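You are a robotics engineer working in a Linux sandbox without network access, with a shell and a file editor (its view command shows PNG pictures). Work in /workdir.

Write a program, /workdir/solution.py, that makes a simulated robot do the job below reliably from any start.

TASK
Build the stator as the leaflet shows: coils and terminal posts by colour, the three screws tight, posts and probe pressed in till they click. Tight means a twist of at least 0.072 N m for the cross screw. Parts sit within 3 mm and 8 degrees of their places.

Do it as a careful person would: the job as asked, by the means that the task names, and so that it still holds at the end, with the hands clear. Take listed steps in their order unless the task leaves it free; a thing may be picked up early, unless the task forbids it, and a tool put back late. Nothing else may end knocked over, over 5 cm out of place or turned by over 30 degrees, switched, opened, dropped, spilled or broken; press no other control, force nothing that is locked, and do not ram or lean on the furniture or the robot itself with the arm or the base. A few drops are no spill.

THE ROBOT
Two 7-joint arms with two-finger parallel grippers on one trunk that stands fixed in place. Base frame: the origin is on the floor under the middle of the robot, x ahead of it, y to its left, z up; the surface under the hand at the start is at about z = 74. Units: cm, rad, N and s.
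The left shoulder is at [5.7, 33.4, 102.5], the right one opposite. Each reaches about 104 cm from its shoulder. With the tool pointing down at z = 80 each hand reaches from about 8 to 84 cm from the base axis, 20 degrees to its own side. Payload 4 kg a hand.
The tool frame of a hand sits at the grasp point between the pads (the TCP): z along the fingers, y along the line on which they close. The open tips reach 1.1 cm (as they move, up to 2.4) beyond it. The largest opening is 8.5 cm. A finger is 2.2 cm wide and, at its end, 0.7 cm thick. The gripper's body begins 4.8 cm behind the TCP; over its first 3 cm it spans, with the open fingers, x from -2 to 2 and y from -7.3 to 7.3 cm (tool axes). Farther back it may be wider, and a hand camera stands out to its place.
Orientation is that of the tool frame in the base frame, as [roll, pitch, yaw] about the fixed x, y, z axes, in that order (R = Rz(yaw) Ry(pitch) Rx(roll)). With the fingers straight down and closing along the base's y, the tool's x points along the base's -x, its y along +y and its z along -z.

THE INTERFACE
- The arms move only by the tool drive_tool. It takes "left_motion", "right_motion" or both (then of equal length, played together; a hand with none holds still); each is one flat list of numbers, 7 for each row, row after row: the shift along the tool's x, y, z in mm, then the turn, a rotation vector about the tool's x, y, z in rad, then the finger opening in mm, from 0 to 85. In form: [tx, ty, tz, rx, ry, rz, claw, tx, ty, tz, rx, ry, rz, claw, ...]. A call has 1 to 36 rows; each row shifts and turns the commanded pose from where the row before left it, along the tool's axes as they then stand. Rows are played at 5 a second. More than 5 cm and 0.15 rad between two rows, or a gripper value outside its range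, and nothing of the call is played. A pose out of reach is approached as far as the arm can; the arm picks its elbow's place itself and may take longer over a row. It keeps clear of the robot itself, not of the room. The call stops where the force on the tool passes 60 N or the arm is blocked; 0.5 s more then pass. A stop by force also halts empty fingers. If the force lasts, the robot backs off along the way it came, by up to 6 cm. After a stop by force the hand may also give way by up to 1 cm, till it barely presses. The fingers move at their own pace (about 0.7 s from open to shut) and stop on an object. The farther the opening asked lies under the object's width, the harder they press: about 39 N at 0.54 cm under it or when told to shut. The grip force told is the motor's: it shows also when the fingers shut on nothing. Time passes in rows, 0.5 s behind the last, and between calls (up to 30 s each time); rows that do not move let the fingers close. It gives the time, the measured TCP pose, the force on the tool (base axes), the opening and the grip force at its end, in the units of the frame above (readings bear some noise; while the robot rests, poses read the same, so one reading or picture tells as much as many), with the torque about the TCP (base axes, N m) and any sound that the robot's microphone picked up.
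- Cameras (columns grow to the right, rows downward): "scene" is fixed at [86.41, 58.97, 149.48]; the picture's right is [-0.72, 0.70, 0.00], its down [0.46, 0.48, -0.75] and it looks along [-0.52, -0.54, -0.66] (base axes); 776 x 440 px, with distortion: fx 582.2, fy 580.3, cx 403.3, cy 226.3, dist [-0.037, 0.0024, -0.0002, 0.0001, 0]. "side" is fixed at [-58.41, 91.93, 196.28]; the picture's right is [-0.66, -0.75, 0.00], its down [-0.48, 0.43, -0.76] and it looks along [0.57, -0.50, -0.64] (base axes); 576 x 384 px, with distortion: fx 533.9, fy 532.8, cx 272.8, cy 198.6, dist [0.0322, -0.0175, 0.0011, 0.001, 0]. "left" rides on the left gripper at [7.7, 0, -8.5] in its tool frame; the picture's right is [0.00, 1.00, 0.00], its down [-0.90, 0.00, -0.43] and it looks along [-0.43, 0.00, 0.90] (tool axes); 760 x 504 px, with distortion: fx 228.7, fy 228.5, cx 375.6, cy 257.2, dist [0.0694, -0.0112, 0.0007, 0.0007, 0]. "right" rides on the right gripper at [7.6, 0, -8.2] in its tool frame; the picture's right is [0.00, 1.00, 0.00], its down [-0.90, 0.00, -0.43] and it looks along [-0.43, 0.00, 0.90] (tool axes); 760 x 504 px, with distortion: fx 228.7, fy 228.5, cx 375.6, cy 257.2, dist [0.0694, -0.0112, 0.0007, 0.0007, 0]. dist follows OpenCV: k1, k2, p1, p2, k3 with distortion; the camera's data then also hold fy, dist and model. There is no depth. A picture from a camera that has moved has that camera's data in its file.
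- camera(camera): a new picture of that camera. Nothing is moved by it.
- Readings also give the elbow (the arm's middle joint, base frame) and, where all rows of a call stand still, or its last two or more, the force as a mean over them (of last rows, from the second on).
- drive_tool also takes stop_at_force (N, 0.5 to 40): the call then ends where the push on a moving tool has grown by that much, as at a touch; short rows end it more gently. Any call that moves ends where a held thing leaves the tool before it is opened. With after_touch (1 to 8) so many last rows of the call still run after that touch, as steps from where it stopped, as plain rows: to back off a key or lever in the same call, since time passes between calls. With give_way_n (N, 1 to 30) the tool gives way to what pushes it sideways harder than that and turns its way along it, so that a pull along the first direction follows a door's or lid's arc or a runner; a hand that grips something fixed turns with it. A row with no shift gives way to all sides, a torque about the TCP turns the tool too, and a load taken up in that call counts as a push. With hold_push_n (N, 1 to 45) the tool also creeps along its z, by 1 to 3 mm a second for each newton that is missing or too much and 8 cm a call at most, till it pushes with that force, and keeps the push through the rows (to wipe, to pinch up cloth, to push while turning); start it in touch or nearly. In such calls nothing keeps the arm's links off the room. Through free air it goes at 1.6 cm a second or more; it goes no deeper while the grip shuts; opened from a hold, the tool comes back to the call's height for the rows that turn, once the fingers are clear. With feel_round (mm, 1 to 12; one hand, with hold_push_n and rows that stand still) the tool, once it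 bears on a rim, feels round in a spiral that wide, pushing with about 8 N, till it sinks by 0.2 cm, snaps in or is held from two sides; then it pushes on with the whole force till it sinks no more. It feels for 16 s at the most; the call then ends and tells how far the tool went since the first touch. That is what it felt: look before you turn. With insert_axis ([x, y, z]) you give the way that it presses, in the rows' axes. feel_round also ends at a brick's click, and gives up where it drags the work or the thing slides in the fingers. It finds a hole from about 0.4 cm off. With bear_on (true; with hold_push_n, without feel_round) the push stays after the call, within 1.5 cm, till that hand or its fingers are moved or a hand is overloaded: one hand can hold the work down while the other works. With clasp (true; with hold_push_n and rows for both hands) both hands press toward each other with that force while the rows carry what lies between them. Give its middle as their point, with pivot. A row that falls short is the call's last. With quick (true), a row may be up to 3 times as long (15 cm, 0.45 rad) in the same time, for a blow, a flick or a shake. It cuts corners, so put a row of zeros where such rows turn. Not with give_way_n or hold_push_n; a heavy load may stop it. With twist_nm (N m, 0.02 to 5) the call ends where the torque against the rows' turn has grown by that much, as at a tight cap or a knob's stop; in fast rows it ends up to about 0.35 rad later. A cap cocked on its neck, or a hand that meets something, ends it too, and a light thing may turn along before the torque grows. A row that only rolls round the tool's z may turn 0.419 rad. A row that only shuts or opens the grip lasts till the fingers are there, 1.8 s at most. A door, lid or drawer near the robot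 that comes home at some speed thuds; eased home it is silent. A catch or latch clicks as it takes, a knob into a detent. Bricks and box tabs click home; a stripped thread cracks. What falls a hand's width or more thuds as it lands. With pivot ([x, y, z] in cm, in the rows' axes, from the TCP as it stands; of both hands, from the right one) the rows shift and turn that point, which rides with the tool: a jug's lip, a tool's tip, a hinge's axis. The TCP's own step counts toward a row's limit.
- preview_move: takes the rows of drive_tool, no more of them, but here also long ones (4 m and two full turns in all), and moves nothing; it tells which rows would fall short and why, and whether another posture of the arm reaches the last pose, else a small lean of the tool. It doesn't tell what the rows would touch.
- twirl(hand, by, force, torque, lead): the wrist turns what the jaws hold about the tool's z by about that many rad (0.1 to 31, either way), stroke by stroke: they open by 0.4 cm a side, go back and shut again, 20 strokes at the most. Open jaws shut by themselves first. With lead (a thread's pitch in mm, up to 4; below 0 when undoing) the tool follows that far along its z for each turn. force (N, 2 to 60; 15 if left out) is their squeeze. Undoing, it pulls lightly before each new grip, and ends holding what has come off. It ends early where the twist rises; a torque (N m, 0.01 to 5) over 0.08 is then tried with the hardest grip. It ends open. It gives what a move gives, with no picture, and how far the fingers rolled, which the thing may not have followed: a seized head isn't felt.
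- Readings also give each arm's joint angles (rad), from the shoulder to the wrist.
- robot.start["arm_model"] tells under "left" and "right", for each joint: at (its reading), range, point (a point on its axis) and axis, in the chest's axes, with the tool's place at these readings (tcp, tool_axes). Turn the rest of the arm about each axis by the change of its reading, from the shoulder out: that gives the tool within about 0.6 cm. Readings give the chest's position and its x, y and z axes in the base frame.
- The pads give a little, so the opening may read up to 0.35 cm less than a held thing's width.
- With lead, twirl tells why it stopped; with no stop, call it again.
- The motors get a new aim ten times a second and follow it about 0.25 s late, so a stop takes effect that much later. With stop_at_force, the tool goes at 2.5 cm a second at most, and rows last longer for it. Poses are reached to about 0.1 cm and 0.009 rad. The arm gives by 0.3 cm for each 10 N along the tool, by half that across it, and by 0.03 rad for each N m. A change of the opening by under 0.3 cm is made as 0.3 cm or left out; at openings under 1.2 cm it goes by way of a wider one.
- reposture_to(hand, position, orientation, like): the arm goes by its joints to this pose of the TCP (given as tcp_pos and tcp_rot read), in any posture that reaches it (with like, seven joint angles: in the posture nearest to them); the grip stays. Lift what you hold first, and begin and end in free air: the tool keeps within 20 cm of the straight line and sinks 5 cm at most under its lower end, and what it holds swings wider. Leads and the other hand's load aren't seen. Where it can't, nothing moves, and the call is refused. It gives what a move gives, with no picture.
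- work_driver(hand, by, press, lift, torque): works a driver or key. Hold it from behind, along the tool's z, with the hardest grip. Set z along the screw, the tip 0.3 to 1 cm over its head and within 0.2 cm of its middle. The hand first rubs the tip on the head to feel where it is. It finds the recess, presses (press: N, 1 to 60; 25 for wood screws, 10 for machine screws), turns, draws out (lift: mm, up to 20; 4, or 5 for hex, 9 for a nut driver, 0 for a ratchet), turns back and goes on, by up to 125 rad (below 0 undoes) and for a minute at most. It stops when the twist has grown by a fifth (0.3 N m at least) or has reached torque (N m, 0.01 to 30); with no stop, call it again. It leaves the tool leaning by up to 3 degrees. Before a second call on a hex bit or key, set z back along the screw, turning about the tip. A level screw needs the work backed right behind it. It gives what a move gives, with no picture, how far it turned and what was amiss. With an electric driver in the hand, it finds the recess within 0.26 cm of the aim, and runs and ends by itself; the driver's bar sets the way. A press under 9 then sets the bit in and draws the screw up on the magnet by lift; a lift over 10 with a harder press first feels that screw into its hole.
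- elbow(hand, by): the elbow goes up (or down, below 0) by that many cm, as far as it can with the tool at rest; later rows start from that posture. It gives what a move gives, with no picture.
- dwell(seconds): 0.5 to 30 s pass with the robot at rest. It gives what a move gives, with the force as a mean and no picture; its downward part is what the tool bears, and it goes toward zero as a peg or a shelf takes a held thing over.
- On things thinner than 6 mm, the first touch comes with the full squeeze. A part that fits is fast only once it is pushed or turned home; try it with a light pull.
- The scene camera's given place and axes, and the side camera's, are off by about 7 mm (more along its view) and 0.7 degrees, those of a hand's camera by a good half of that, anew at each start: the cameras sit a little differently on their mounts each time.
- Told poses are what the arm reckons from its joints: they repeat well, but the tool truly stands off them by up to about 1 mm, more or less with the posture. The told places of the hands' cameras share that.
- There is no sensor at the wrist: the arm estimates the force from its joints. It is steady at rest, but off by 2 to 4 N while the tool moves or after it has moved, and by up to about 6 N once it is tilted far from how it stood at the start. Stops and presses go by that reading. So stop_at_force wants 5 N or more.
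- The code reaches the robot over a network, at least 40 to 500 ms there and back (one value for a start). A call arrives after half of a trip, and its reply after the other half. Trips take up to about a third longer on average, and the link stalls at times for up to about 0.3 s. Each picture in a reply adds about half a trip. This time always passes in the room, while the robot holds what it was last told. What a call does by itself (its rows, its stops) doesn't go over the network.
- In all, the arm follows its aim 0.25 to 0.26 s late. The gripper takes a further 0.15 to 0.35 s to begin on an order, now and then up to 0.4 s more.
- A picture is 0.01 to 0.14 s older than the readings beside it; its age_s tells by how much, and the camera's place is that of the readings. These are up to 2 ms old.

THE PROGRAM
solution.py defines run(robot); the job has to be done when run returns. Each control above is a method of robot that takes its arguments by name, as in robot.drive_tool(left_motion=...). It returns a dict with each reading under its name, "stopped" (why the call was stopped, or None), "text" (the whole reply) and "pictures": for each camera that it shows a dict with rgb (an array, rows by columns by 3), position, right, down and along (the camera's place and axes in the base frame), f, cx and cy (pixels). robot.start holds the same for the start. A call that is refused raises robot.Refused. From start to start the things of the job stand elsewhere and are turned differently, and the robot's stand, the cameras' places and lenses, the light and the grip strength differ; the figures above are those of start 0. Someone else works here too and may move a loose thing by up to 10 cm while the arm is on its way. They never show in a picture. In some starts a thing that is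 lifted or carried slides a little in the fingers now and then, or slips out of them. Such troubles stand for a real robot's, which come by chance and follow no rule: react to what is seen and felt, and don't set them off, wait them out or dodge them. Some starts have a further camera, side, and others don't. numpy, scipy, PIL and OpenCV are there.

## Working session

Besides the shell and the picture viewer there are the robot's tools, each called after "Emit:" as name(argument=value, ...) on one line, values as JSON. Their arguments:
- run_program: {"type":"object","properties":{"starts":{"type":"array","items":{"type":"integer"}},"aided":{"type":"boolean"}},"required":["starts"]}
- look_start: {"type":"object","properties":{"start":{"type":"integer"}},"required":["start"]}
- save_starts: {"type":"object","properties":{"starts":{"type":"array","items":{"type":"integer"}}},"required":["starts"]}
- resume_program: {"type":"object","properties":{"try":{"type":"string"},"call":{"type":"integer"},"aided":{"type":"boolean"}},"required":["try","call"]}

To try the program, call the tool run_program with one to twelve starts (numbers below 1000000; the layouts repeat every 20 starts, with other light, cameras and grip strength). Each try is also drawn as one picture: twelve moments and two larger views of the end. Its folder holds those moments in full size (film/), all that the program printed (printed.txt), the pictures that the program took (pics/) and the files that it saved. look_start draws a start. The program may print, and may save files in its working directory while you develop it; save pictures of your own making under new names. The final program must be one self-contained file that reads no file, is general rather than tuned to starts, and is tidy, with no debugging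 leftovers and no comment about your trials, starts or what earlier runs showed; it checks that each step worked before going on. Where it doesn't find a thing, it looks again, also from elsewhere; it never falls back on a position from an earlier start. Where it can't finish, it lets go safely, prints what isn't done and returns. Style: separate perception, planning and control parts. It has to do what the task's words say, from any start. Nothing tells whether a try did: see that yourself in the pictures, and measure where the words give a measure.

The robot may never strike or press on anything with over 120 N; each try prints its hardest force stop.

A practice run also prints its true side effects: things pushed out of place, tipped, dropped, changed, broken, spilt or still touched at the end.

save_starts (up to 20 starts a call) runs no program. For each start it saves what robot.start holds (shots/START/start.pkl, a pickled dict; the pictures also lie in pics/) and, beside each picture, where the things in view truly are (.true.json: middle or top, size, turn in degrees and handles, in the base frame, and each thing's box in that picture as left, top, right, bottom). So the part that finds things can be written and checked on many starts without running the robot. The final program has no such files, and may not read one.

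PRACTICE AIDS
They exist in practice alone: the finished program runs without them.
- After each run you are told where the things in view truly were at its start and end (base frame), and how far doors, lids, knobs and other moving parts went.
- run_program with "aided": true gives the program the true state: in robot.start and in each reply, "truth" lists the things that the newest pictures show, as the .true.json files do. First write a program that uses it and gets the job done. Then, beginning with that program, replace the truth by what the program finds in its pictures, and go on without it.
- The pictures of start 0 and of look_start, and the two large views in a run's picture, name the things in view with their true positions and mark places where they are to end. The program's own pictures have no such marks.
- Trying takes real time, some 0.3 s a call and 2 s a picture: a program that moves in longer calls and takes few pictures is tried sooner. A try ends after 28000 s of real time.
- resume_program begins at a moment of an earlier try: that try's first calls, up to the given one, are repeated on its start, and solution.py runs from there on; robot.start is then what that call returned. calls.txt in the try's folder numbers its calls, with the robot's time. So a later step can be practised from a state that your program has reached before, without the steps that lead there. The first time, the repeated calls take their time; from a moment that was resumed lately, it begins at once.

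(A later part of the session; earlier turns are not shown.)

```bash
cd /workdir && cat src/22_shapes.py
```

```text
# An outline gives the edges of a thing, in its own frame, as they show from an eye in that frame.

def faces_eye(edges, eye):
    """For the edges of a top face: whether the wall below them can be seen."""
    return (np.cross(edges.tangents, UP) * (eye - edges.points)).sum(1) > 0


def silhouette(edges, eye, depth):
    """A top face's edges, moved to the wall's foot where the wall shows."""
    return Edges(edges.points - depth * faces_eye(edges, eye)[:, None] * UP, edges.tangents, edges.contrasts)


def lit_top(edges, eye):
    """A coloured top face's edges; against its own wall it stands out only by being brighter."""
    return Edges(edges.points, edges.tangents,
                 np.where(faces_eye(edges, eye)[:, None], CONTRASTS["pale"], edges.contrasts))


def sector(material, inner, outer, height, first, last, count):
    return joined([arc(material, height * UP, outer, count, first, last),
                   arc(material, height * UP, inner, count, last, first),
                   line(material, polar(inner, first, height), polar(outer, first, height), 3),
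                   line(material, polar(outer, last, height), polar(inner, last, height), 3)])


def plate_outline(eye):
    """What shows of the housing at every stage."""
    edges = [arc("pale", PROBE_HOLE, 0.8, 16), arc("dark", PROBE_HOLE, 0.3, 8)]
    for quarter in range(4):
        ends = apply(turn(z=quarter * np.pi / 2), [[PLATE_HALF, -5, PLATE_TOP], [PLATE_HALF, 5, PLATE_TOP]])
        edges.append(silhouette(line("grey", *ends, 8), eye, PLATE_TOP))
    return joined(edges)


def housing_outline(eye):
    edges = [plate_outline(eye), arc("pale", 2.56 * UP, 1.8, 24)]
    for centre in polar(EAR_CIRCLE, EARS, PILLAR_TOP):
        edges += [arc("pale", centre, 0.7, 20), arc("dark", centre, 0.26, 10)]
    for colour, angles in POCKETS.items():
        for angle in angles:
            edges += [sector(colour, 4.67, 5.31, RIM_TOP, angle - rad(11.9), angle + rad(11.9), 3),
                      arc("pale", RIM_TOP * UP, 5.31, 6, angle + rad(14), angle + rad(46)),
                      arc("pale", RIM_TOP * UP, 4.67, 6, angle + rad(46), angle + rad(14))]
    return joined(edges)


def ring_outline(eye):
    top = RING_TOP * UP
    walls = [arc("dark", top, RING_INNER, 30, 2 * np.pi, 0)]
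    edges = []
    for angle in EARS:
        walls += [arc("dark", top, RING_OUTER, 5, angle + rad(a), angle + rad(a + 22)) for a in (16, 76)]
        walls.append(arc("dark", polar(EAR_CIRCLE, angle, RING_TOP), 0.8, 10, angle - 1.4, angle + 1.4))
    for colour, angle in SOCKETS.items():
        centre = polar(SOCKET_CIRCLE, angle, SOCKET_TOP)
        edges += [lit_top(arc(colour, centre, 0.755, 18), eye), arc("dark", centre, 0.267, 10)]
    for centre in polar(PIN_CIRCLE, np.arange(6) * np.pi / 3, RING_TOP + 0.02):
        edges.append(arc("copper", centre, 0.52, 12))
    return joined(edges + [silhouette(joined(walls), eye, RING_TOP)])


def coil_outline(colour):
    """The coloured caps of yoke and shoe; towards the winding only their tops stand out."""
    caps, tops = [], []
    for open_side, wound_side, top, depth, half, count in ((COIL_OUTER, 3.89, COIL_TOP, 0.85, rad(26.6), 14),
                                                           (COIL_INNER, 2.35, 4.95, 0.65, -rad(24.5), 8)):
        ends = [line(colour, polar(wound_side, -half, top), polar(open_side, -half, top), 6),
                line(colour, polar(open_side, half, top), polar(wound_side, half, top), 6)]
        caps.append((joined([arc(colour, top * UP, open_side, count, -half, half)] + ends), depth))
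        tops.append(arc(colour, top * UP, wound_side, count, half, -half))
    return lambda eye: joined([lit_top(joined(tops), eye)] + [silhouette(cap, eye, depth) for cap, depth in caps])


def peg_outline(peg):
    def outline(eye):
        sight = unit(peg.middle - eye)
        side = unit(np.cross(sight, UP))
        lengthwise = np.cross(side, sight)
        parts = []
        for index, (first, last, radius, material) in enumerate(peg.sections):
            count = int(2 + 6 * (last - first))
            across = np.arctan2(side[1], side[0])
            sense = np.sign(np.cross(UP, side) @ lengthwise) * np.pi
            edges = joined([line(material, radius * side + first * UP, radius * side + last * UP, count),
                            line(material, last * UP - radius * side, first * UP - radius * side, count),
                            arc(material, last * UP, radius, int(3 + 10 * radius), across, across + sense),
                            arc(material, first * UP, radius, int(3 + 10 * radius), across + sense,
                                across + 2 * sense)])
            keep = np.ones(len(edges.points), bool)
            for other, (low, high, wide, stuff) in enumerate(peg.sections):
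                if other != index and ((other - index) * sight[2] < 0 or stuff == material):
                    half = np.sqrt(np.maximum(wide ** 2 - (edges.points @ side) ** 2, 0))
                    place, bulge = edges.points @ lengthwise, half * abs(sight[2]) + 0.03
                    keep &= ~((half > 0.05) & (place > low * lengthwise[2] - bulge)
                              & (place < high * lengthwise[2] + bulge))
            parts.append(edges[keep])
        return joined(parts)
    return outline


def driver_outline(eye):
    """The driver's edges, but for where it is pointed or rounded."""
    edges = peg_outline(DRIVER)(eye)
    heights = edges.points[:, 2]
    return edges[~np.any([(low < heights) & (heights < high)
                          for low, high in ((-1, 0.5), (10.1, 11), (12.75, 14.8), (19.5, 21))], 0)]


def bit_outline(eye):
    """The end of the driver's shaft, which looks dark from the hand that holds it."""
    radius, toward = DRIVER.sections[0][2], np.arctan2(eye[1], eye[0])
    side = polar(radius, toward + np.pi / 2)
    return joined([line("dark", side + 0.6 * UP, side + 5 * UP, 12), line("dark", 5 * UP - side, 0.6 * UP - side, 12),
                   arc("dark", 0.5 * UP, radius, 8, toward - 0.8, toward + 0.8)])


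def rack_outline(eye):
    corners = np.array([(1, 1, 0), (-1, 1, 0), (-1, -1, 0), (1, -1, 0)]) * [RACK_LENGTH / 2, RACK_WIDTH / 2, 0]
    corners[:, 2] = RACK_TOP
    sides = [line("pale", corners[k], corners[k + 1], 16) for k in (0, 2)]
    return joined(sides + [arc("dark", hole, 0.22, 8) for hole in RACK_HOLES])


def leaflet_outline(eye):
    corners = on_leaflet((0, 0.5), (1, -1))[[2, 0, 1, 3]]
    return joined([line("grey", corners[k], corners[k + 1], count) for k, count in enumerate((8, 20, 8))])


def pads_outline(gap):
    tip, half = fingertip(gap), gap / 2 + 0.03
    corners = [((1.1, half + 0.12, tip - 0.373), (1.1, half + 0.55, tip - 0.373), 4),
               ((1.1, half + 0.637, tip - 0.6), (1.1, half + 0.637, tip - 1.15), 5),
               ((-0.6, half, tip), (0.6, half, tip), 6),
               ((-1.11, half, tip - 3.5), (-1.11, half, tip - 0.8), 14)]
    mirror = np.array([1, -1, 1])
    edges = joined([line("dark", last, first, count) for first, last, count in corners]
                   + [line("dark", mirror * first, mirror * last, count) for first, last, count in corners])
    return lambda eye: edges


def grid(xs, ys, z):
    return np.array([(x, y, z) for x in xs for y in ys], float)


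def circle(radius, count, z):
    return polar(radius, np.arange(count) * 2 * np.pi / count, z)


def around(centres, radius, count=4):
    return (np.reshape(centres, (-1, 1, 3)) + circle(radius, count, 0)).reshape(-1, 3)


def housing_pattern(empty):
    tops = np.r_[polar(EAR_CIRCLE, EARS, PILLAR_TOP), [PROBE_HOLE]]
    marks = [("pale", around(top, 0.48)) for top in tops]
    marks += [("grey", polar(8.4, rad([45, 135, 315]), PLATE_TOP)), ("not pale", around(tops, 1.1))]
    if not empty:
        return Pattern("pale", tops[:3], marks + [("not pale", tops), ("not bench", circle(6.6, 12, 1.2))], 90)
    for colour, angles in POCKETS.items():
        marks += [(colour, polar(5.0, angle + rad([-6, 0, 6]), RIM_TOP)) for angle in angles]
    return Pattern("blue", polar(5.0, POCKETS["blue"], RIM_TOP), marks, 72)


def ring_pattern():
    marks = [(colour, around(polar(SOCKET_CIRCLE, angle, SOCKET_TOP), 0.5)) for colour, angle in SOCKETS.items()]
    marks += [("dark", polar(PIN_CIRCLE, rad([30, 150, 270]), RING_TOP)),
              ("dark", polar(5.6, EARS, RING_TOP)),
              ("copper", around(circle(PIN_CIRCLE, 6, RING_TOP), 0.38))]
    return Pattern("blue", polar(SOCKET_CIRCLE, SOCKETS["blue"], SOCKET_TOP)[None], marks, 72)


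def coil_pattern(colour):
    fan = rad(np.linspace(-22, 22, 5))
    beside = np.r_[polar(4.3, rad([-38, 38]), COIL_TOP), polar(2.2, rad([-50, 50]), 4.95),
                   polar(5.6, fan[::2], COIL_TOP), polar(1.0, fan[2:3], 4.95)]
    marks = [(colour, polar(4.26, fan[:2], COIL_TOP)), (colour, polar(4.26, fan[3:], COIL_TOP)),
             (colour, polar(2.2, fan, 4.95)), ("not " + colour, beside),
             ("copper", polar(3.1, fan[1:4], 4.7)), ("not bench", polar(3.3, 0, np.array([1.0, 2.5, 4.0])))]
    return Pattern(colour, polar(4.26, 0, COIL_TOP)[None], marks)


def lying(peg):
    """A lying peg's pose in a frame on the bench below its middle, with x towards its head."""
    height = peg.radius - np.sin(peg.lean) * (peg.shoulder - peg.length / 2)
    return shift(z=height) @ turn(y=np.pi / 2 - peg.lean) @ shift(z=-peg.length / 2)


def peg_pattern(peg):
    marks, beside = [], []
    for first, last, radius, material in peg.sections:
        lengths = first + (last - first) * np.array([0.2, 0.5, 0.8])
        marks.append((material, [(0, y * radius, z) for z in lengths for y in (-0.5, 0, 0.5)]))
        beside += [(0, y * (radius + 0.35), lengths[1]) for y in (-1, 1)]
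    main = max(peg.sections, key=lambda section: (section[1] - section[0]) * section[2])[3]
    marks += [("bench", beside), ("bench", [(0, 0, -0.55), (0, 0, peg.length + 0.7)]), ("not " + main, beside)]
    marks = [(material, apply(lying(peg), points)) for material, points in marks]
    anchor = next(points.mean(0) for material, points in marks if material == main)
    return Pattern(main, anchor[None], marks, 24)


def driver_pattern():
    def strip(heights, sides):
        return apply(lying(DRIVER), [(0, y, z) for z in heights for y in sides])

    marks = [("yellow", strip((10.9, 11.9), (-0.7, 0, 0.7))), ("dark", strip((13.9, 15.8, 17.8), (-0.9, 0, 0.9))),
             ("yellow", strip((19.8,), (-0.9, 0, 0.9))), ("bench", strip((1, 4, 7), (-1.0, 1.0))),
             ("not dark", strip((11.4, 16), (-2.6, 2.6))), ("not bench", strip((0.9, 3, 5.5, 8), (0,)))]
    return Pattern("yellow", marks[0][1].mean(0)[None], marks, 60)


def rack_pattern():
    lengths = np.linspace(-1, 1, 9) * (RACK_LENGTH / 2 - 0.6)
    marks = [("pale", grid(half, (-1.1, 1.1), RACK_TOP)) for half in (lengths[:2], lengths[2:7], lengths[7:])]
    marks += [("bench", grid(lengths, (y,), 0.6)) for y in (-2.9, 2.9)]
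    marks += [("not pale", grid((x,), (-1, 0, 1), 0.6)) for x in (-14.6, 14.6)]
    return Pattern("pale", np.array([[0, 0, RACK_TOP]]), marks, 60)


def on_leaflet(ups, sides):
    """Points on the leaflet's face: a share of the way up, and a share of the way to either side."""
    return np.array([LEAFLET_FOOT + up * (LEAFLET_TOP - LEAFLET_FOOT) + [0, side * LEAFLET_WIDTH / 2, 0]
                     for up in ups for side in sides])


def leaflet_pattern():
    across = np.linspace(-0.9, 0.9, 7)
    marks = [("pale", on_leaflet((0.04,), across)), ("bench", on_leaflet((0,), across) - [1.3, 0, 0])]
    for side in (-1, 1):
        marks += [("pale", on_leaflet((0.05, 0.2, 0.4), (0.94 * side,))),
                  ("bench", on_leaflet((0.02, 0.06), (1.08 * side,)))]
    return Pattern("pale", marks[0][1], marks)
```

```bash
cd /workdir && cat src/24_scene.py
```

```text
@dataclass(eq=False)
class Kind:
    """A sort of thing: how many there are, how it looks and what room it takes, in its own frame.

    Rest is its pose in the frame of its pattern, which lies on the bench. Balls cover it when carried.
    """
    name: str
    count: int
    pattern: Pattern
    outline: object
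    solids: list
    balls: np.ndarray = None
    middle: tuple = (0, 0, 0)
    rest: np.ndarray = None
    peg: Peg = None


def coil_kind(colour):
    fan = rad(np.linspace(-27, 27, 4))
    outline = np.r_[polar(COIL_OUTER + 0.05, fan), polar(COIL_INNER, fan[[3, 0]])]
    return Kind(colour + " coil", 2, coil_pattern(colour), coil_outline(colour),
                [solid(outline, 0, COIL_TOP), drum(polar(PIN_CIRCLE, 0), 0.15, 0, PIN_TOP)],
                np.array([(3.4, y, z, 1.5) for y in (-0.8, 0.8) for z in (1.2, 4.0)]), COIL_MIDDLE, np.eye(4))


def ring_kind():
    solids = [drum(0, RING_OUTER, 0, RING_TOP)] + [drum(ear, 0.8, 0, RING_TOP) for ear in polar(EAR_CIRCLE, EARS)]
    solids += [drum(polar(SOCKET_CIRCLE, angle), 0.76, 0, SOCKET_TOP) for angle in SOCKETS.values()]
    return Kind("ring", 1, ring_pattern(), ring_outline, solids,
                np.c_[circle(5.8, 12, 0.9), np.full(12, 1.1)], rest=np.eye(4))


def peg_kind(peg, count=1, pattern=None, outline=None):
    balls = [(0, 0, z, radius) for low, high, radius, _ in peg.sections
             for z in np.linspace(low, high, int(high - low) // 2 + 3)[1:-1]]
    return Kind(peg.name, count, pattern or peg_pattern(peg), outline or peg_outline(peg),
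                [drum(0, radius, low, high) for low, high, radius, _ in peg.sections],
                np.array(balls), peg.middle, lying(peg), peg)


HOUSING = Kind("housing", 1, housing_pattern(True), housing_outline,
               [box((-PLATE_HALF, -PLATE_HALF, 0), (PLATE_HALF, PLATE_HALF, PLATE_TOP)), drum(0, 5.3, 0, RIM_TOP),
                drum(PROBE_HOLE, 0.8, 0, PROBE_HOLE[2])]
               + [drum(ear, 0.7, 0, PILLAR_TOP) for ear in polar(EAR_CIRCLE, EARS)], rest=np.eye(4))
RACK = Kind("rack", 1, rack_pattern(), rack_outline,
            [box((-RACK_LENGTH / 2, -RACK_WIDTH / 2, 0), (RACK_LENGTH / 2, RACK_WIDTH / 2, RACK_TOP)),
             box((-13.9, -RACK_WIDTH / 2, 0), (13.9, RACK_WIDTH / 2, 0.6))], rest=np.eye(4))
LEAFLET = Kind("leaflet", 1, leaflet_pattern(), leaflet_outline,
               placed(turn(x=np.pi / 2), [solid([(-9.9, 0), (9.9, 0), (5.9, 26.8), (5.2, 26.8)], -21.2, 21.2)]))
COILS = {colour: coil_kind(colour) for colour in POCKETS}
RING = ring_kind()
SCREWS = peg_kind(SCREW, 3)
SCREWDRIVER = peg_kind(DRIVER, 1, driver_pattern(), driver_outline)
TERMINALS = {colour: peg_kind(peg) for colour, peg in POSTS.items()}
SENSOR = peg_kind(PROBE)
BIG_TO_SMALL = [HOUSING, RACK, RING, SCREWDRIVER, *COILS.values(), SENSOR, *TERMINALS.values(), SCREWS]


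@dataclass(eq=False)
class Hole:
    """Where a peg goes: the place of its tip, in the frame of ring or housing, and how deep that lies."""
    kind: Kind
    tip: np.ndarray
    depth: float
    in_ring: bool = True


SCREW_HOLES = [Hole(SCREWS, polar(EAR_CIRCLE, angle, -0.3), RING_TOP + 0.3) for angle in EARS]
CLICK_HOLES = [Hole(TERMINALS[colour], polar(SOCKET_CIRCLE, angle, SOCKET_TOP - 0.9), 0.9)
               for colour, angle in SOCKETS.items()] + [Hole(SENSOR, PROBE_HOLE - 2.4 * UP, 2.4, False)]


@dataclass(eq=False)
class Thing:
    """A thing that was seen: how well it matched, from how far, and in how many views."""
    kind: Kind
    pose: np.ndarray
    score: float = 1.0
    range: float = 0.0
    views: int = 1

    @property
    def middle(self):
        return apply(self.pose, self.kind.middle)

    @property
    def solids(self):
        return placed(self.pose, self.kind.solids)

    @property
    def stands(self):
        return self.pose[2, 2] > 0.8


def settled(views, kind, pose):
    """Fits a thing that rests on the bench to views. Thin shafts, like ends and arcs need several beginnings."""
    pivot = shift(*apply(pose, kind.middle))
    poses = [pose]
    if kind is SCREWDRIVER:
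        poses += [about(apply(pose, DRIVER.waist * UP), turn(z=yaw)) @ pose for yaw in rad([-4, -2, 2, 4])]
    if kind in TERMINALS.values():
        poses.append(about(pivot[:3, 3], turn(z=np.pi)) @ pose)
    if kind in COILS.values():
        poses += [pose @ turn(z=yaw) for yaw in rad([-14, -7, 7, 14])]
    return best_of(fit(views, kind.outline, first, [0.4, 0.4, 0.04, 0, 0, 0.12], pivot=pivot) for first in poses)


def best_of(fits):
    return max(fits, key=lambda result: result.share)


def in_fingers(views, kind, tool, pose, play):
    """Fits a held part, given and found in the tool frame. It may have slid or tipped between the pads."""
    grip = tool @ shift(z=fingertip(views[0].gap) - 0.5)
    firm = fit(views, kind.outline, tool @ pose, play, (3, 2, 1.5), grip)
    if firm.share < 0.75:
        slid = best_of(fit(views, kind.outline, grip @ shift(x, 0, z) @ turn(y=tip) @ inverse(grip) @ tool @ pose,
                           [0.3, 0.04, 0.3, 0.015, 0.1, 0.015], (6, 4, 3, 2, 1.5), grip)
                       for x, z, tip in ((0, 0, 0), (0.4, 0, 0), (-0.4, 0, 0), (0, 0.5, 0), (0, 0, 0.15), (0, 0, -0.15)))
        if slid.share > firm.share + 0.12:
            firm = slid
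    return Fit(inverse(tool) @ firm.pose, firm.share, firm.sureness)


def bit_in_view(view, pose):
    """Fits the held driver's end, seen against the bench. It tips about the place where the pads hold it."""
    grip = view.tool @ shift(z=fingertip(view.gap) - 1.2)
    firsts = [grip @ turn(x, y) @ inverse(grip) @ view.tool @ pose
              for x in np.linspace(-0.075, 0.075, 7) for y in np.linspace(-0.12, 0.12, 9)]
    found = best_of(fit([view], bit_outline, first, [0, 0, 0, 0.03, 0.03, 0], (4, 3, 2, 1.5), grip) for first in firsts)
    return Fit(inverse(view.tool) @ found.pose, found.share, found.sureness)


def in_seat(view, kind, seat):
    """Fits a part that was let go at its seat; it may have stuck higher up."""
    return best_of(fit([view], kind.outline, raised(seat, height), [0.3, 0.3, 0.3, 0.04, 0.04, 0.05],
                       pivot=shift(*apply(seat, kind.middle))) for height in (0, 0.8, 1.6))


def calibrate_colours(views):
    """Sets a camera's white balance so that the bench, which fills most of these views, looks as usual."""
    colours = []
    for view in views:
        spots = grid(np.arange(32, 75), view.eye[1] + np.arange(-30, 31), BENCH)
        colours.append(view.sample(view.rgb, view.project(spots[view.sees(spots, 0.5)])))
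    colours = np.concatenate(colours) + 1.0
    gains = np.array(BENCH_COLOUR) / np.median(colours / colours[:, 1:2], 0)
    views[0].mount.gains = np.clip(gains, 0.65, 1.5).astype(np.float32)
    for view in views:
        view.maps.clear()


def calibrate_by_pads(views):
    """Finds where a hand's camera sits from where the finger pads show."""
    sightings = [(view, pads_outline(view.gap), lambda six, v=view: inverse(v.told @ step(six)) @ v.tool, False)
                 for view in views]
    tries = [refine(sightings, [0.6, 0.6, 1.0, 0, 0, 0], (8, 5, 3, 2, 1.5), (x, y, z, 0, 0, 0))
             for x, y, z in itertools.product((0, -0.45, 0.45), (-0.25, 0.25), (0, -1, 1))]
    views[0].mount.error = max(tries, key=lambda result: result[1])[0]


def calibrate_by_housing(views, housing):
    """Finds how a hand's camera sits and where the housing is, from views at several yaws."""
    mount, sightings = views[0].mount, []
    for view in views:
        def seen(numbers, view=view):
            return inverse(view.told @ step(numbers[:6]))

        sightings += [(view, housing_outline, lambda n, seen=seen: seen(n) @ housing @ step(n[6:]), True),
                      (view, pads_outline(view.gap), lambda n, seen=seen, v=view: seen(n) @ v.tool, False)]
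    spreads = [0.6, 0.6, 1.0, 0.01, 0.01, 0.01, 0.5, 0.5, 0.5, 0.003, 0.003, 0.05]
    numbers, share, _ = refine(sightings, spreads, (6, 4, 3, 2, 2, 1.5, 1.5), np.r_[mount.error, np.zeros(6)])
    if share < 0.45:
        raise Setback("the housing doesn't look as it should")
    mount.error = numbers[:6]
    pose = housing @ step(numbers[6:])
    return upright(*pose[:3, 3], yaw_of(pose))


class Scene:
    """What is known of the bench: the loose things, and what has been fitted into the housing."""

    CELLS = np.stack(np.meshgrid(np.arange(10.0, 105), np.arange(-85.0, 86), indexing="ij"), -1)

    def __init__(self):
        self.bench = BENCH
        self.things, self.fitted = [], []
        self.bare = np.zeros(self.CELLS.shape[:2], bool)

    def wanted(self, kind):
        """How many of a kind must still lie about."""
        return kind.count - sum(thing.kind is kind for thing in self.fitted)

    def loose(self, kind):
        """The likeliest things of a kind, as many as are wanted at most."""
        things = [thing for thing in self.things if thing.kind is kind]
        return sorted(things, key=lambda thing: -thing.score - 0.04 * min(thing.views, 4))[:self.wanted(kind)]

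    def misses(self, kind):
        return len(self.loose(kind)) < self.wanted(kind)

    @property
    def housing(self):
        return self.loose(HOUSING)[0]

    @property
    def ring(self):
        """The fitted ring, or None."""
        return next((part for part in self.fitted if part.kind is RING), None)

    def seat(self, hole):
        """The pose of a peg in its hole."""
        return self.housing.pose @ (self.ring.pose if hole.in_ring else np.eye(4)) @ shift(*hole.tip)

    def seated(self):
        """The fitted parts, in the base frame."""
        return [Thing(part.kind, self.housing.pose @ part.pose) for part in self.fitted]

    def solids(self, without=None, kinds=(LEAFLET, *BIG_TO_SMALL)):
        """The room that things take; the fitted parts go with the housing."""
        things = [thing for kind in kinds for thing in self.loose(kind) if thing is not without]
        if any(thing.kind is HOUSING for thing in things):
            things += self.seated()
        return [planes for thing in things for planes in thing.solids]

    def unseen(self):
        """Room to keep out of: at first all of the bench, later either side, where other work may stand."""
        sides = self.CELLS[0, self.bare.sum(0) > 15, 1]
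        top = self.bench + LEAFLET_TOP[2]
        if not len(sides):
            return [box((20, -200, 0), (200, 200, top))]
        return [box((20, -200, 0), (200, sides.min() - 12, top)), box((20, sides.max() + 12, 0), (200, 200, top))]

    def on_bench(self, spots, radius):
        """The share of bare bench around each spot."""
        cells = np.round(np.asarray(spots)[..., None, :2] + circle(radius, 12, 0)[:, :2] - self.CELLS[0, 0])
        inside = ((cells >= 0) & (cells < self.bare.shape)).all(-1)
        cells = np.clip(cells, 0, np.array(self.bare.shape) - 1).astype(int)
        return (self.bare[cells[..., 0], cells[..., 1]] & inside).mean(-1)

    def free_spots(self, radius):
        """Places on the bench with bare room around them."""
        spots = self.CELLS[::2, ::2][self.bare[::2, ::2]]
        spots = np.c_[spots, np.full(len(spots), self.bench)]
        spots = spots[(self.on_bench(spots, radius + 1) > 0.8) & (self.on_bench(spots, radius / 2) > 0.8)]
        return spots[room_from(self.solids(), spots + 0.3 * UP) > radius]

    def note_bench(self, view):
        spots = np.concatenate([self.CELLS, np.full(self.bare.shape + (1,), self.bench)], -1)
        self.bare |= view.sees(spots, 0.3) & (view.shows("bench", view.project(spots)) > 0.6)

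    def find_leaflet(self, views):
        places = np.array(list(itertools.product(np.arange(50, 112, 2.0), np.arange(-36, 37, 3.0),
                                                 rad(np.arange(-42, 43, 7.0)))))
        scores = agreement(views, LEAFLET.pattern, places, self.bench)
        score, (x, y, yaw) = max((climb(views, LEAFLET.pattern, places[k], self.bench, 1.5)
                                  for k in np.argsort(-scores)[:6]), key=lambda pair: pair[0])
        if score > 0.5:
            pose = upright(x, y, self.bench, yaw)
            pose = fit(views, leaflet_outline, pose, [1, 1, 0, 0, 0, 0.05], (8, 5, 3, 2)).pose
            self.things = [thing for thing in self.things if thing.kind is not LEAFLET]
            self.things.append(Thing(LEAFLET, pose, score))

    def sight(self, view, kind, centre=None, within=np.inf):
        """The things of a kind that a view shows on the bench, but not on or behind bigger things."""
        bigger = BIG_TO_SMALL[:BIG_TO_SMALL.index(kind)] + [LEAFLET]
        if kind.peg is None or kind is SCREWDRIVER:
            bigger = [other for other in bigger if other is not RACK]
        others = self.solids(kinds=bigger) if kind is not HOUSING else []

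        def allowed(spots):
            near = np.flatnonzero((distance(spots, view.eye) < 1.5 * (view.eye[2] - self.bench))
                                  & (distance(spots, spots if centre is None else centre) < within))
            near = near[self.on_bench(spots[near], 2 + kind.pattern.size / 2) > 0.3]
            return near[~crosses(others, view.eye, spots[near], 0.5 if kind is SCREWS else 0.15)]

        things = []
        for match, pose in search(view, kind.pattern, self.bench, allowed, 2 * self.wanted(kind) + 1):
            if match > 0.28:
                fitted = settled([view], kind, pose @ kind.rest)
                things.append(Thing(kind, fitted.pose, (match + fitted.share) / 2))
        things = [thing for thing in things if thing.score > (0.7 if kind is SCREWS else 0.54)]
        for driver in self.loose(SCREWDRIVER) if kind is SCREWS else ():
            shaft = apply(driver.pose, np.arange(-1, 11, 0.5)[:, None] * UP)
            things = [thing for thing in things if not self.lines_up(view, thing.middle, shaft)]
        if kind.peg and kind is not SCREWDRIVER:
            things += [thing for thing in self.in_rack(view, kind)
                       if centre is None or distance(thing.middle, centre) < within]
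        for thing in things:
            thing.range = np.linalg.norm(thing.middle - view.eye)
        return things

    @staticmethod
    def lines_up(view, point, others):
        """Whether a view shows a point next to one of some others."""
        return distance(view.on_plane(view.project(others), point[2]), point).min() < 1.2

    def in_rack(self, view, kind):
        """The pegs of a kind that stand in the rack. A screw shows by hiding its hole."""
        if not self.loose(RACK):
            return []
        holes = apply(self.loose(RACK)[0].pose, RACK_HOLES)
        ways = holes - view.eye
        seen = view.sees(holes, 0.5) & (np.linalg.norm(ways, axis=1) < np.minimum(50, -1.4 * ways[:, 2]))
        if kind is SCREWS:
            seen &= ~crosses(self.solids(kinds=(SENSOR, *TERMINALS.values())), view.eye, holes, 0.4)
            grey = view.image.min(2)
            dots = view.sample(grey, view.project(holes[:, None] + grid(*[np.linspace(-0.2, 0.2, 5)] * 2, 0)))
            white = np.median(view.sample(grey, view.project(holes[:, None] + circle(1.1, 8, 0))), 1)
            depth = (1 - dots.min(1) / white) * np.linalg.norm(ways, axis=1)
            seen &= white > 140
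            usual = np.percentile(depth[seen], 65) if seen.sum() >= 3 else 0
            scores = 0.9 - 0.55 * depth / usual if usual > 6 else np.zeros(len(holes))
        else:
            low, high, radius, colour = max(kind.peg.sections, key=lambda section: section[1] - section[0]
                                            if section[3] != "steel" else 0)
            body = np.concatenate([circle(0.8 * radius, 8, RACK_FLOOR - RACK_TOP + z)
                                   for z in np.linspace(low, high, 5)[1:-1]])
            share = {name: view.shows(name, view.project(holes[:, None] + body)).mean(1)
                     for name in (colour, "red", "blue")}
            scores = 0.9 * ramp(share[colour], 0, 0.3)
            if colour == "yellow":
                scores *= ramp(share["red"] + share["blue"], 0.15, 0.05)
        return [Thing(kind, shift(*hole[:2], self.bench + RACK_FLOOR), score)
                for hole, score in zip(holes[seen], scores[seen]) if score > 0.55]

    def merge(self, new):
        """Adds a sighting; of two at one place, the nearer and better one counts."""
        for old in self.things:
            if old.kind is new.kind and distance(old.middle, new.middle) < 0.5 + 0.6 * new.kind.pattern.size:
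                old.views += 1
                if new.score - 0.004 * new.range > old.score - 0.004 * old.range:
                    old.pose, old.score, old.range = new.pose, new.score, new.range
                return
        self.things.append(new)

    def take_in(self, views, kinds):
        """Looks for kinds of things in views."""
        for view in views:
            self.note_bench(view)
        for kind in (kind for kind in BIG_TO_SMALL if kind in kinds and self.wanted(kind)):
            for view in views:
                for thing in self.sight(view, kind):
                    self.merge(thing)
            if kind in (HOUSING, RACK):
                for thing in self.loose(kind):
                    thing.pose = fit(views, kind.outline, thing.pose, [0.5, 0.5, 0, 0, 0, 0.05], (4, 3, 2)).pose

    def check(self, view, thing):
        """Finds a thing again in a close view; it may have been moved. Forgets it if it isn't there."""
        for other in self.loose(RACK) + self.loose(SCREWDRIVER):
            if other is not thing and distance(other.middle, thing.middle) < 18:
                found = settled([view], other.kind, other.pose)
                other.pose = found.pose if found.share > 0.5 else other.pose
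        rivals = [other.middle for other in self.loose(thing.kind) if other is not thing]
        found = [new for new in self.sight(view, thing.kind, thing.middle, 15)
                 if all(distance(new.middle, rival) > 1.5 for rival in rivals)]
        if not found:
            self.things.remove(thing)
            return False
        best = max(found, key=lambda new: new.score - 0.01 * distance(new.middle, thing.middle))
        thing.pose, thing.score, thing.range, thing.views = best.pose, best.score, best.range, 4
        self.things = [other for other in self.things if other is thing or other.kind is not thing.kind
                       or distance(other.middle, thing.middle) > 1.5]
        return True

    def check_housing(self, view):
        """Corrects the poses of housing and ring by a close view. Tells whether the housing has been moved."""
        found, moved = self.fit_stator(view, self.housing.pose), False
        if found.share < 0.45:
            places = search(view, housing_pattern(not self.ring), self.bench,
                            lambda spots: distance(spots, self.housing.middle) < 20, 3)
            best = best_of([found] + [self.fit_stator(view, pose) for _, pose in places])
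            found, moved = best, best.share > 0.45 and best is not found
        if found.share > 0.45:
            self.housing.pose = found.pose
            if self.ring:
                ring = fit([view.behind(self.hiding())], ring_outline, found.pose @ self.ring.pose,
                           [0.1, 0.1, 0, 0, 0, 0.02], (3, 2, 1.5))
                self.ring.pose = inverse(found.pose) @ ring.pose if ring.share > 0.5 else self.ring.pose
        return moved

    def hiding(self):
        """The solids of the fitted parts that hide some of housing and ring."""
        return [planes for part in self.seated() if part.kind is not RING for planes in part.solids]

    def fit_stator(self, view, pose):
        """Fits the housing, as far as it is built."""
        def with_ring(eye):
            ring = self.ring.pose
            return joined([plate_outline(eye), ring_outline(apply(inverse(ring), eye)).moved(ring)])

        hiding = placed(pose @ inverse(self.housing.pose), self.hiding())
        return fit([view.behind(hiding)], with_ring if self.ring else housing_outline, pose,
                   [0.3, 0.3, 0.06, 0, 0, 0.03])
```

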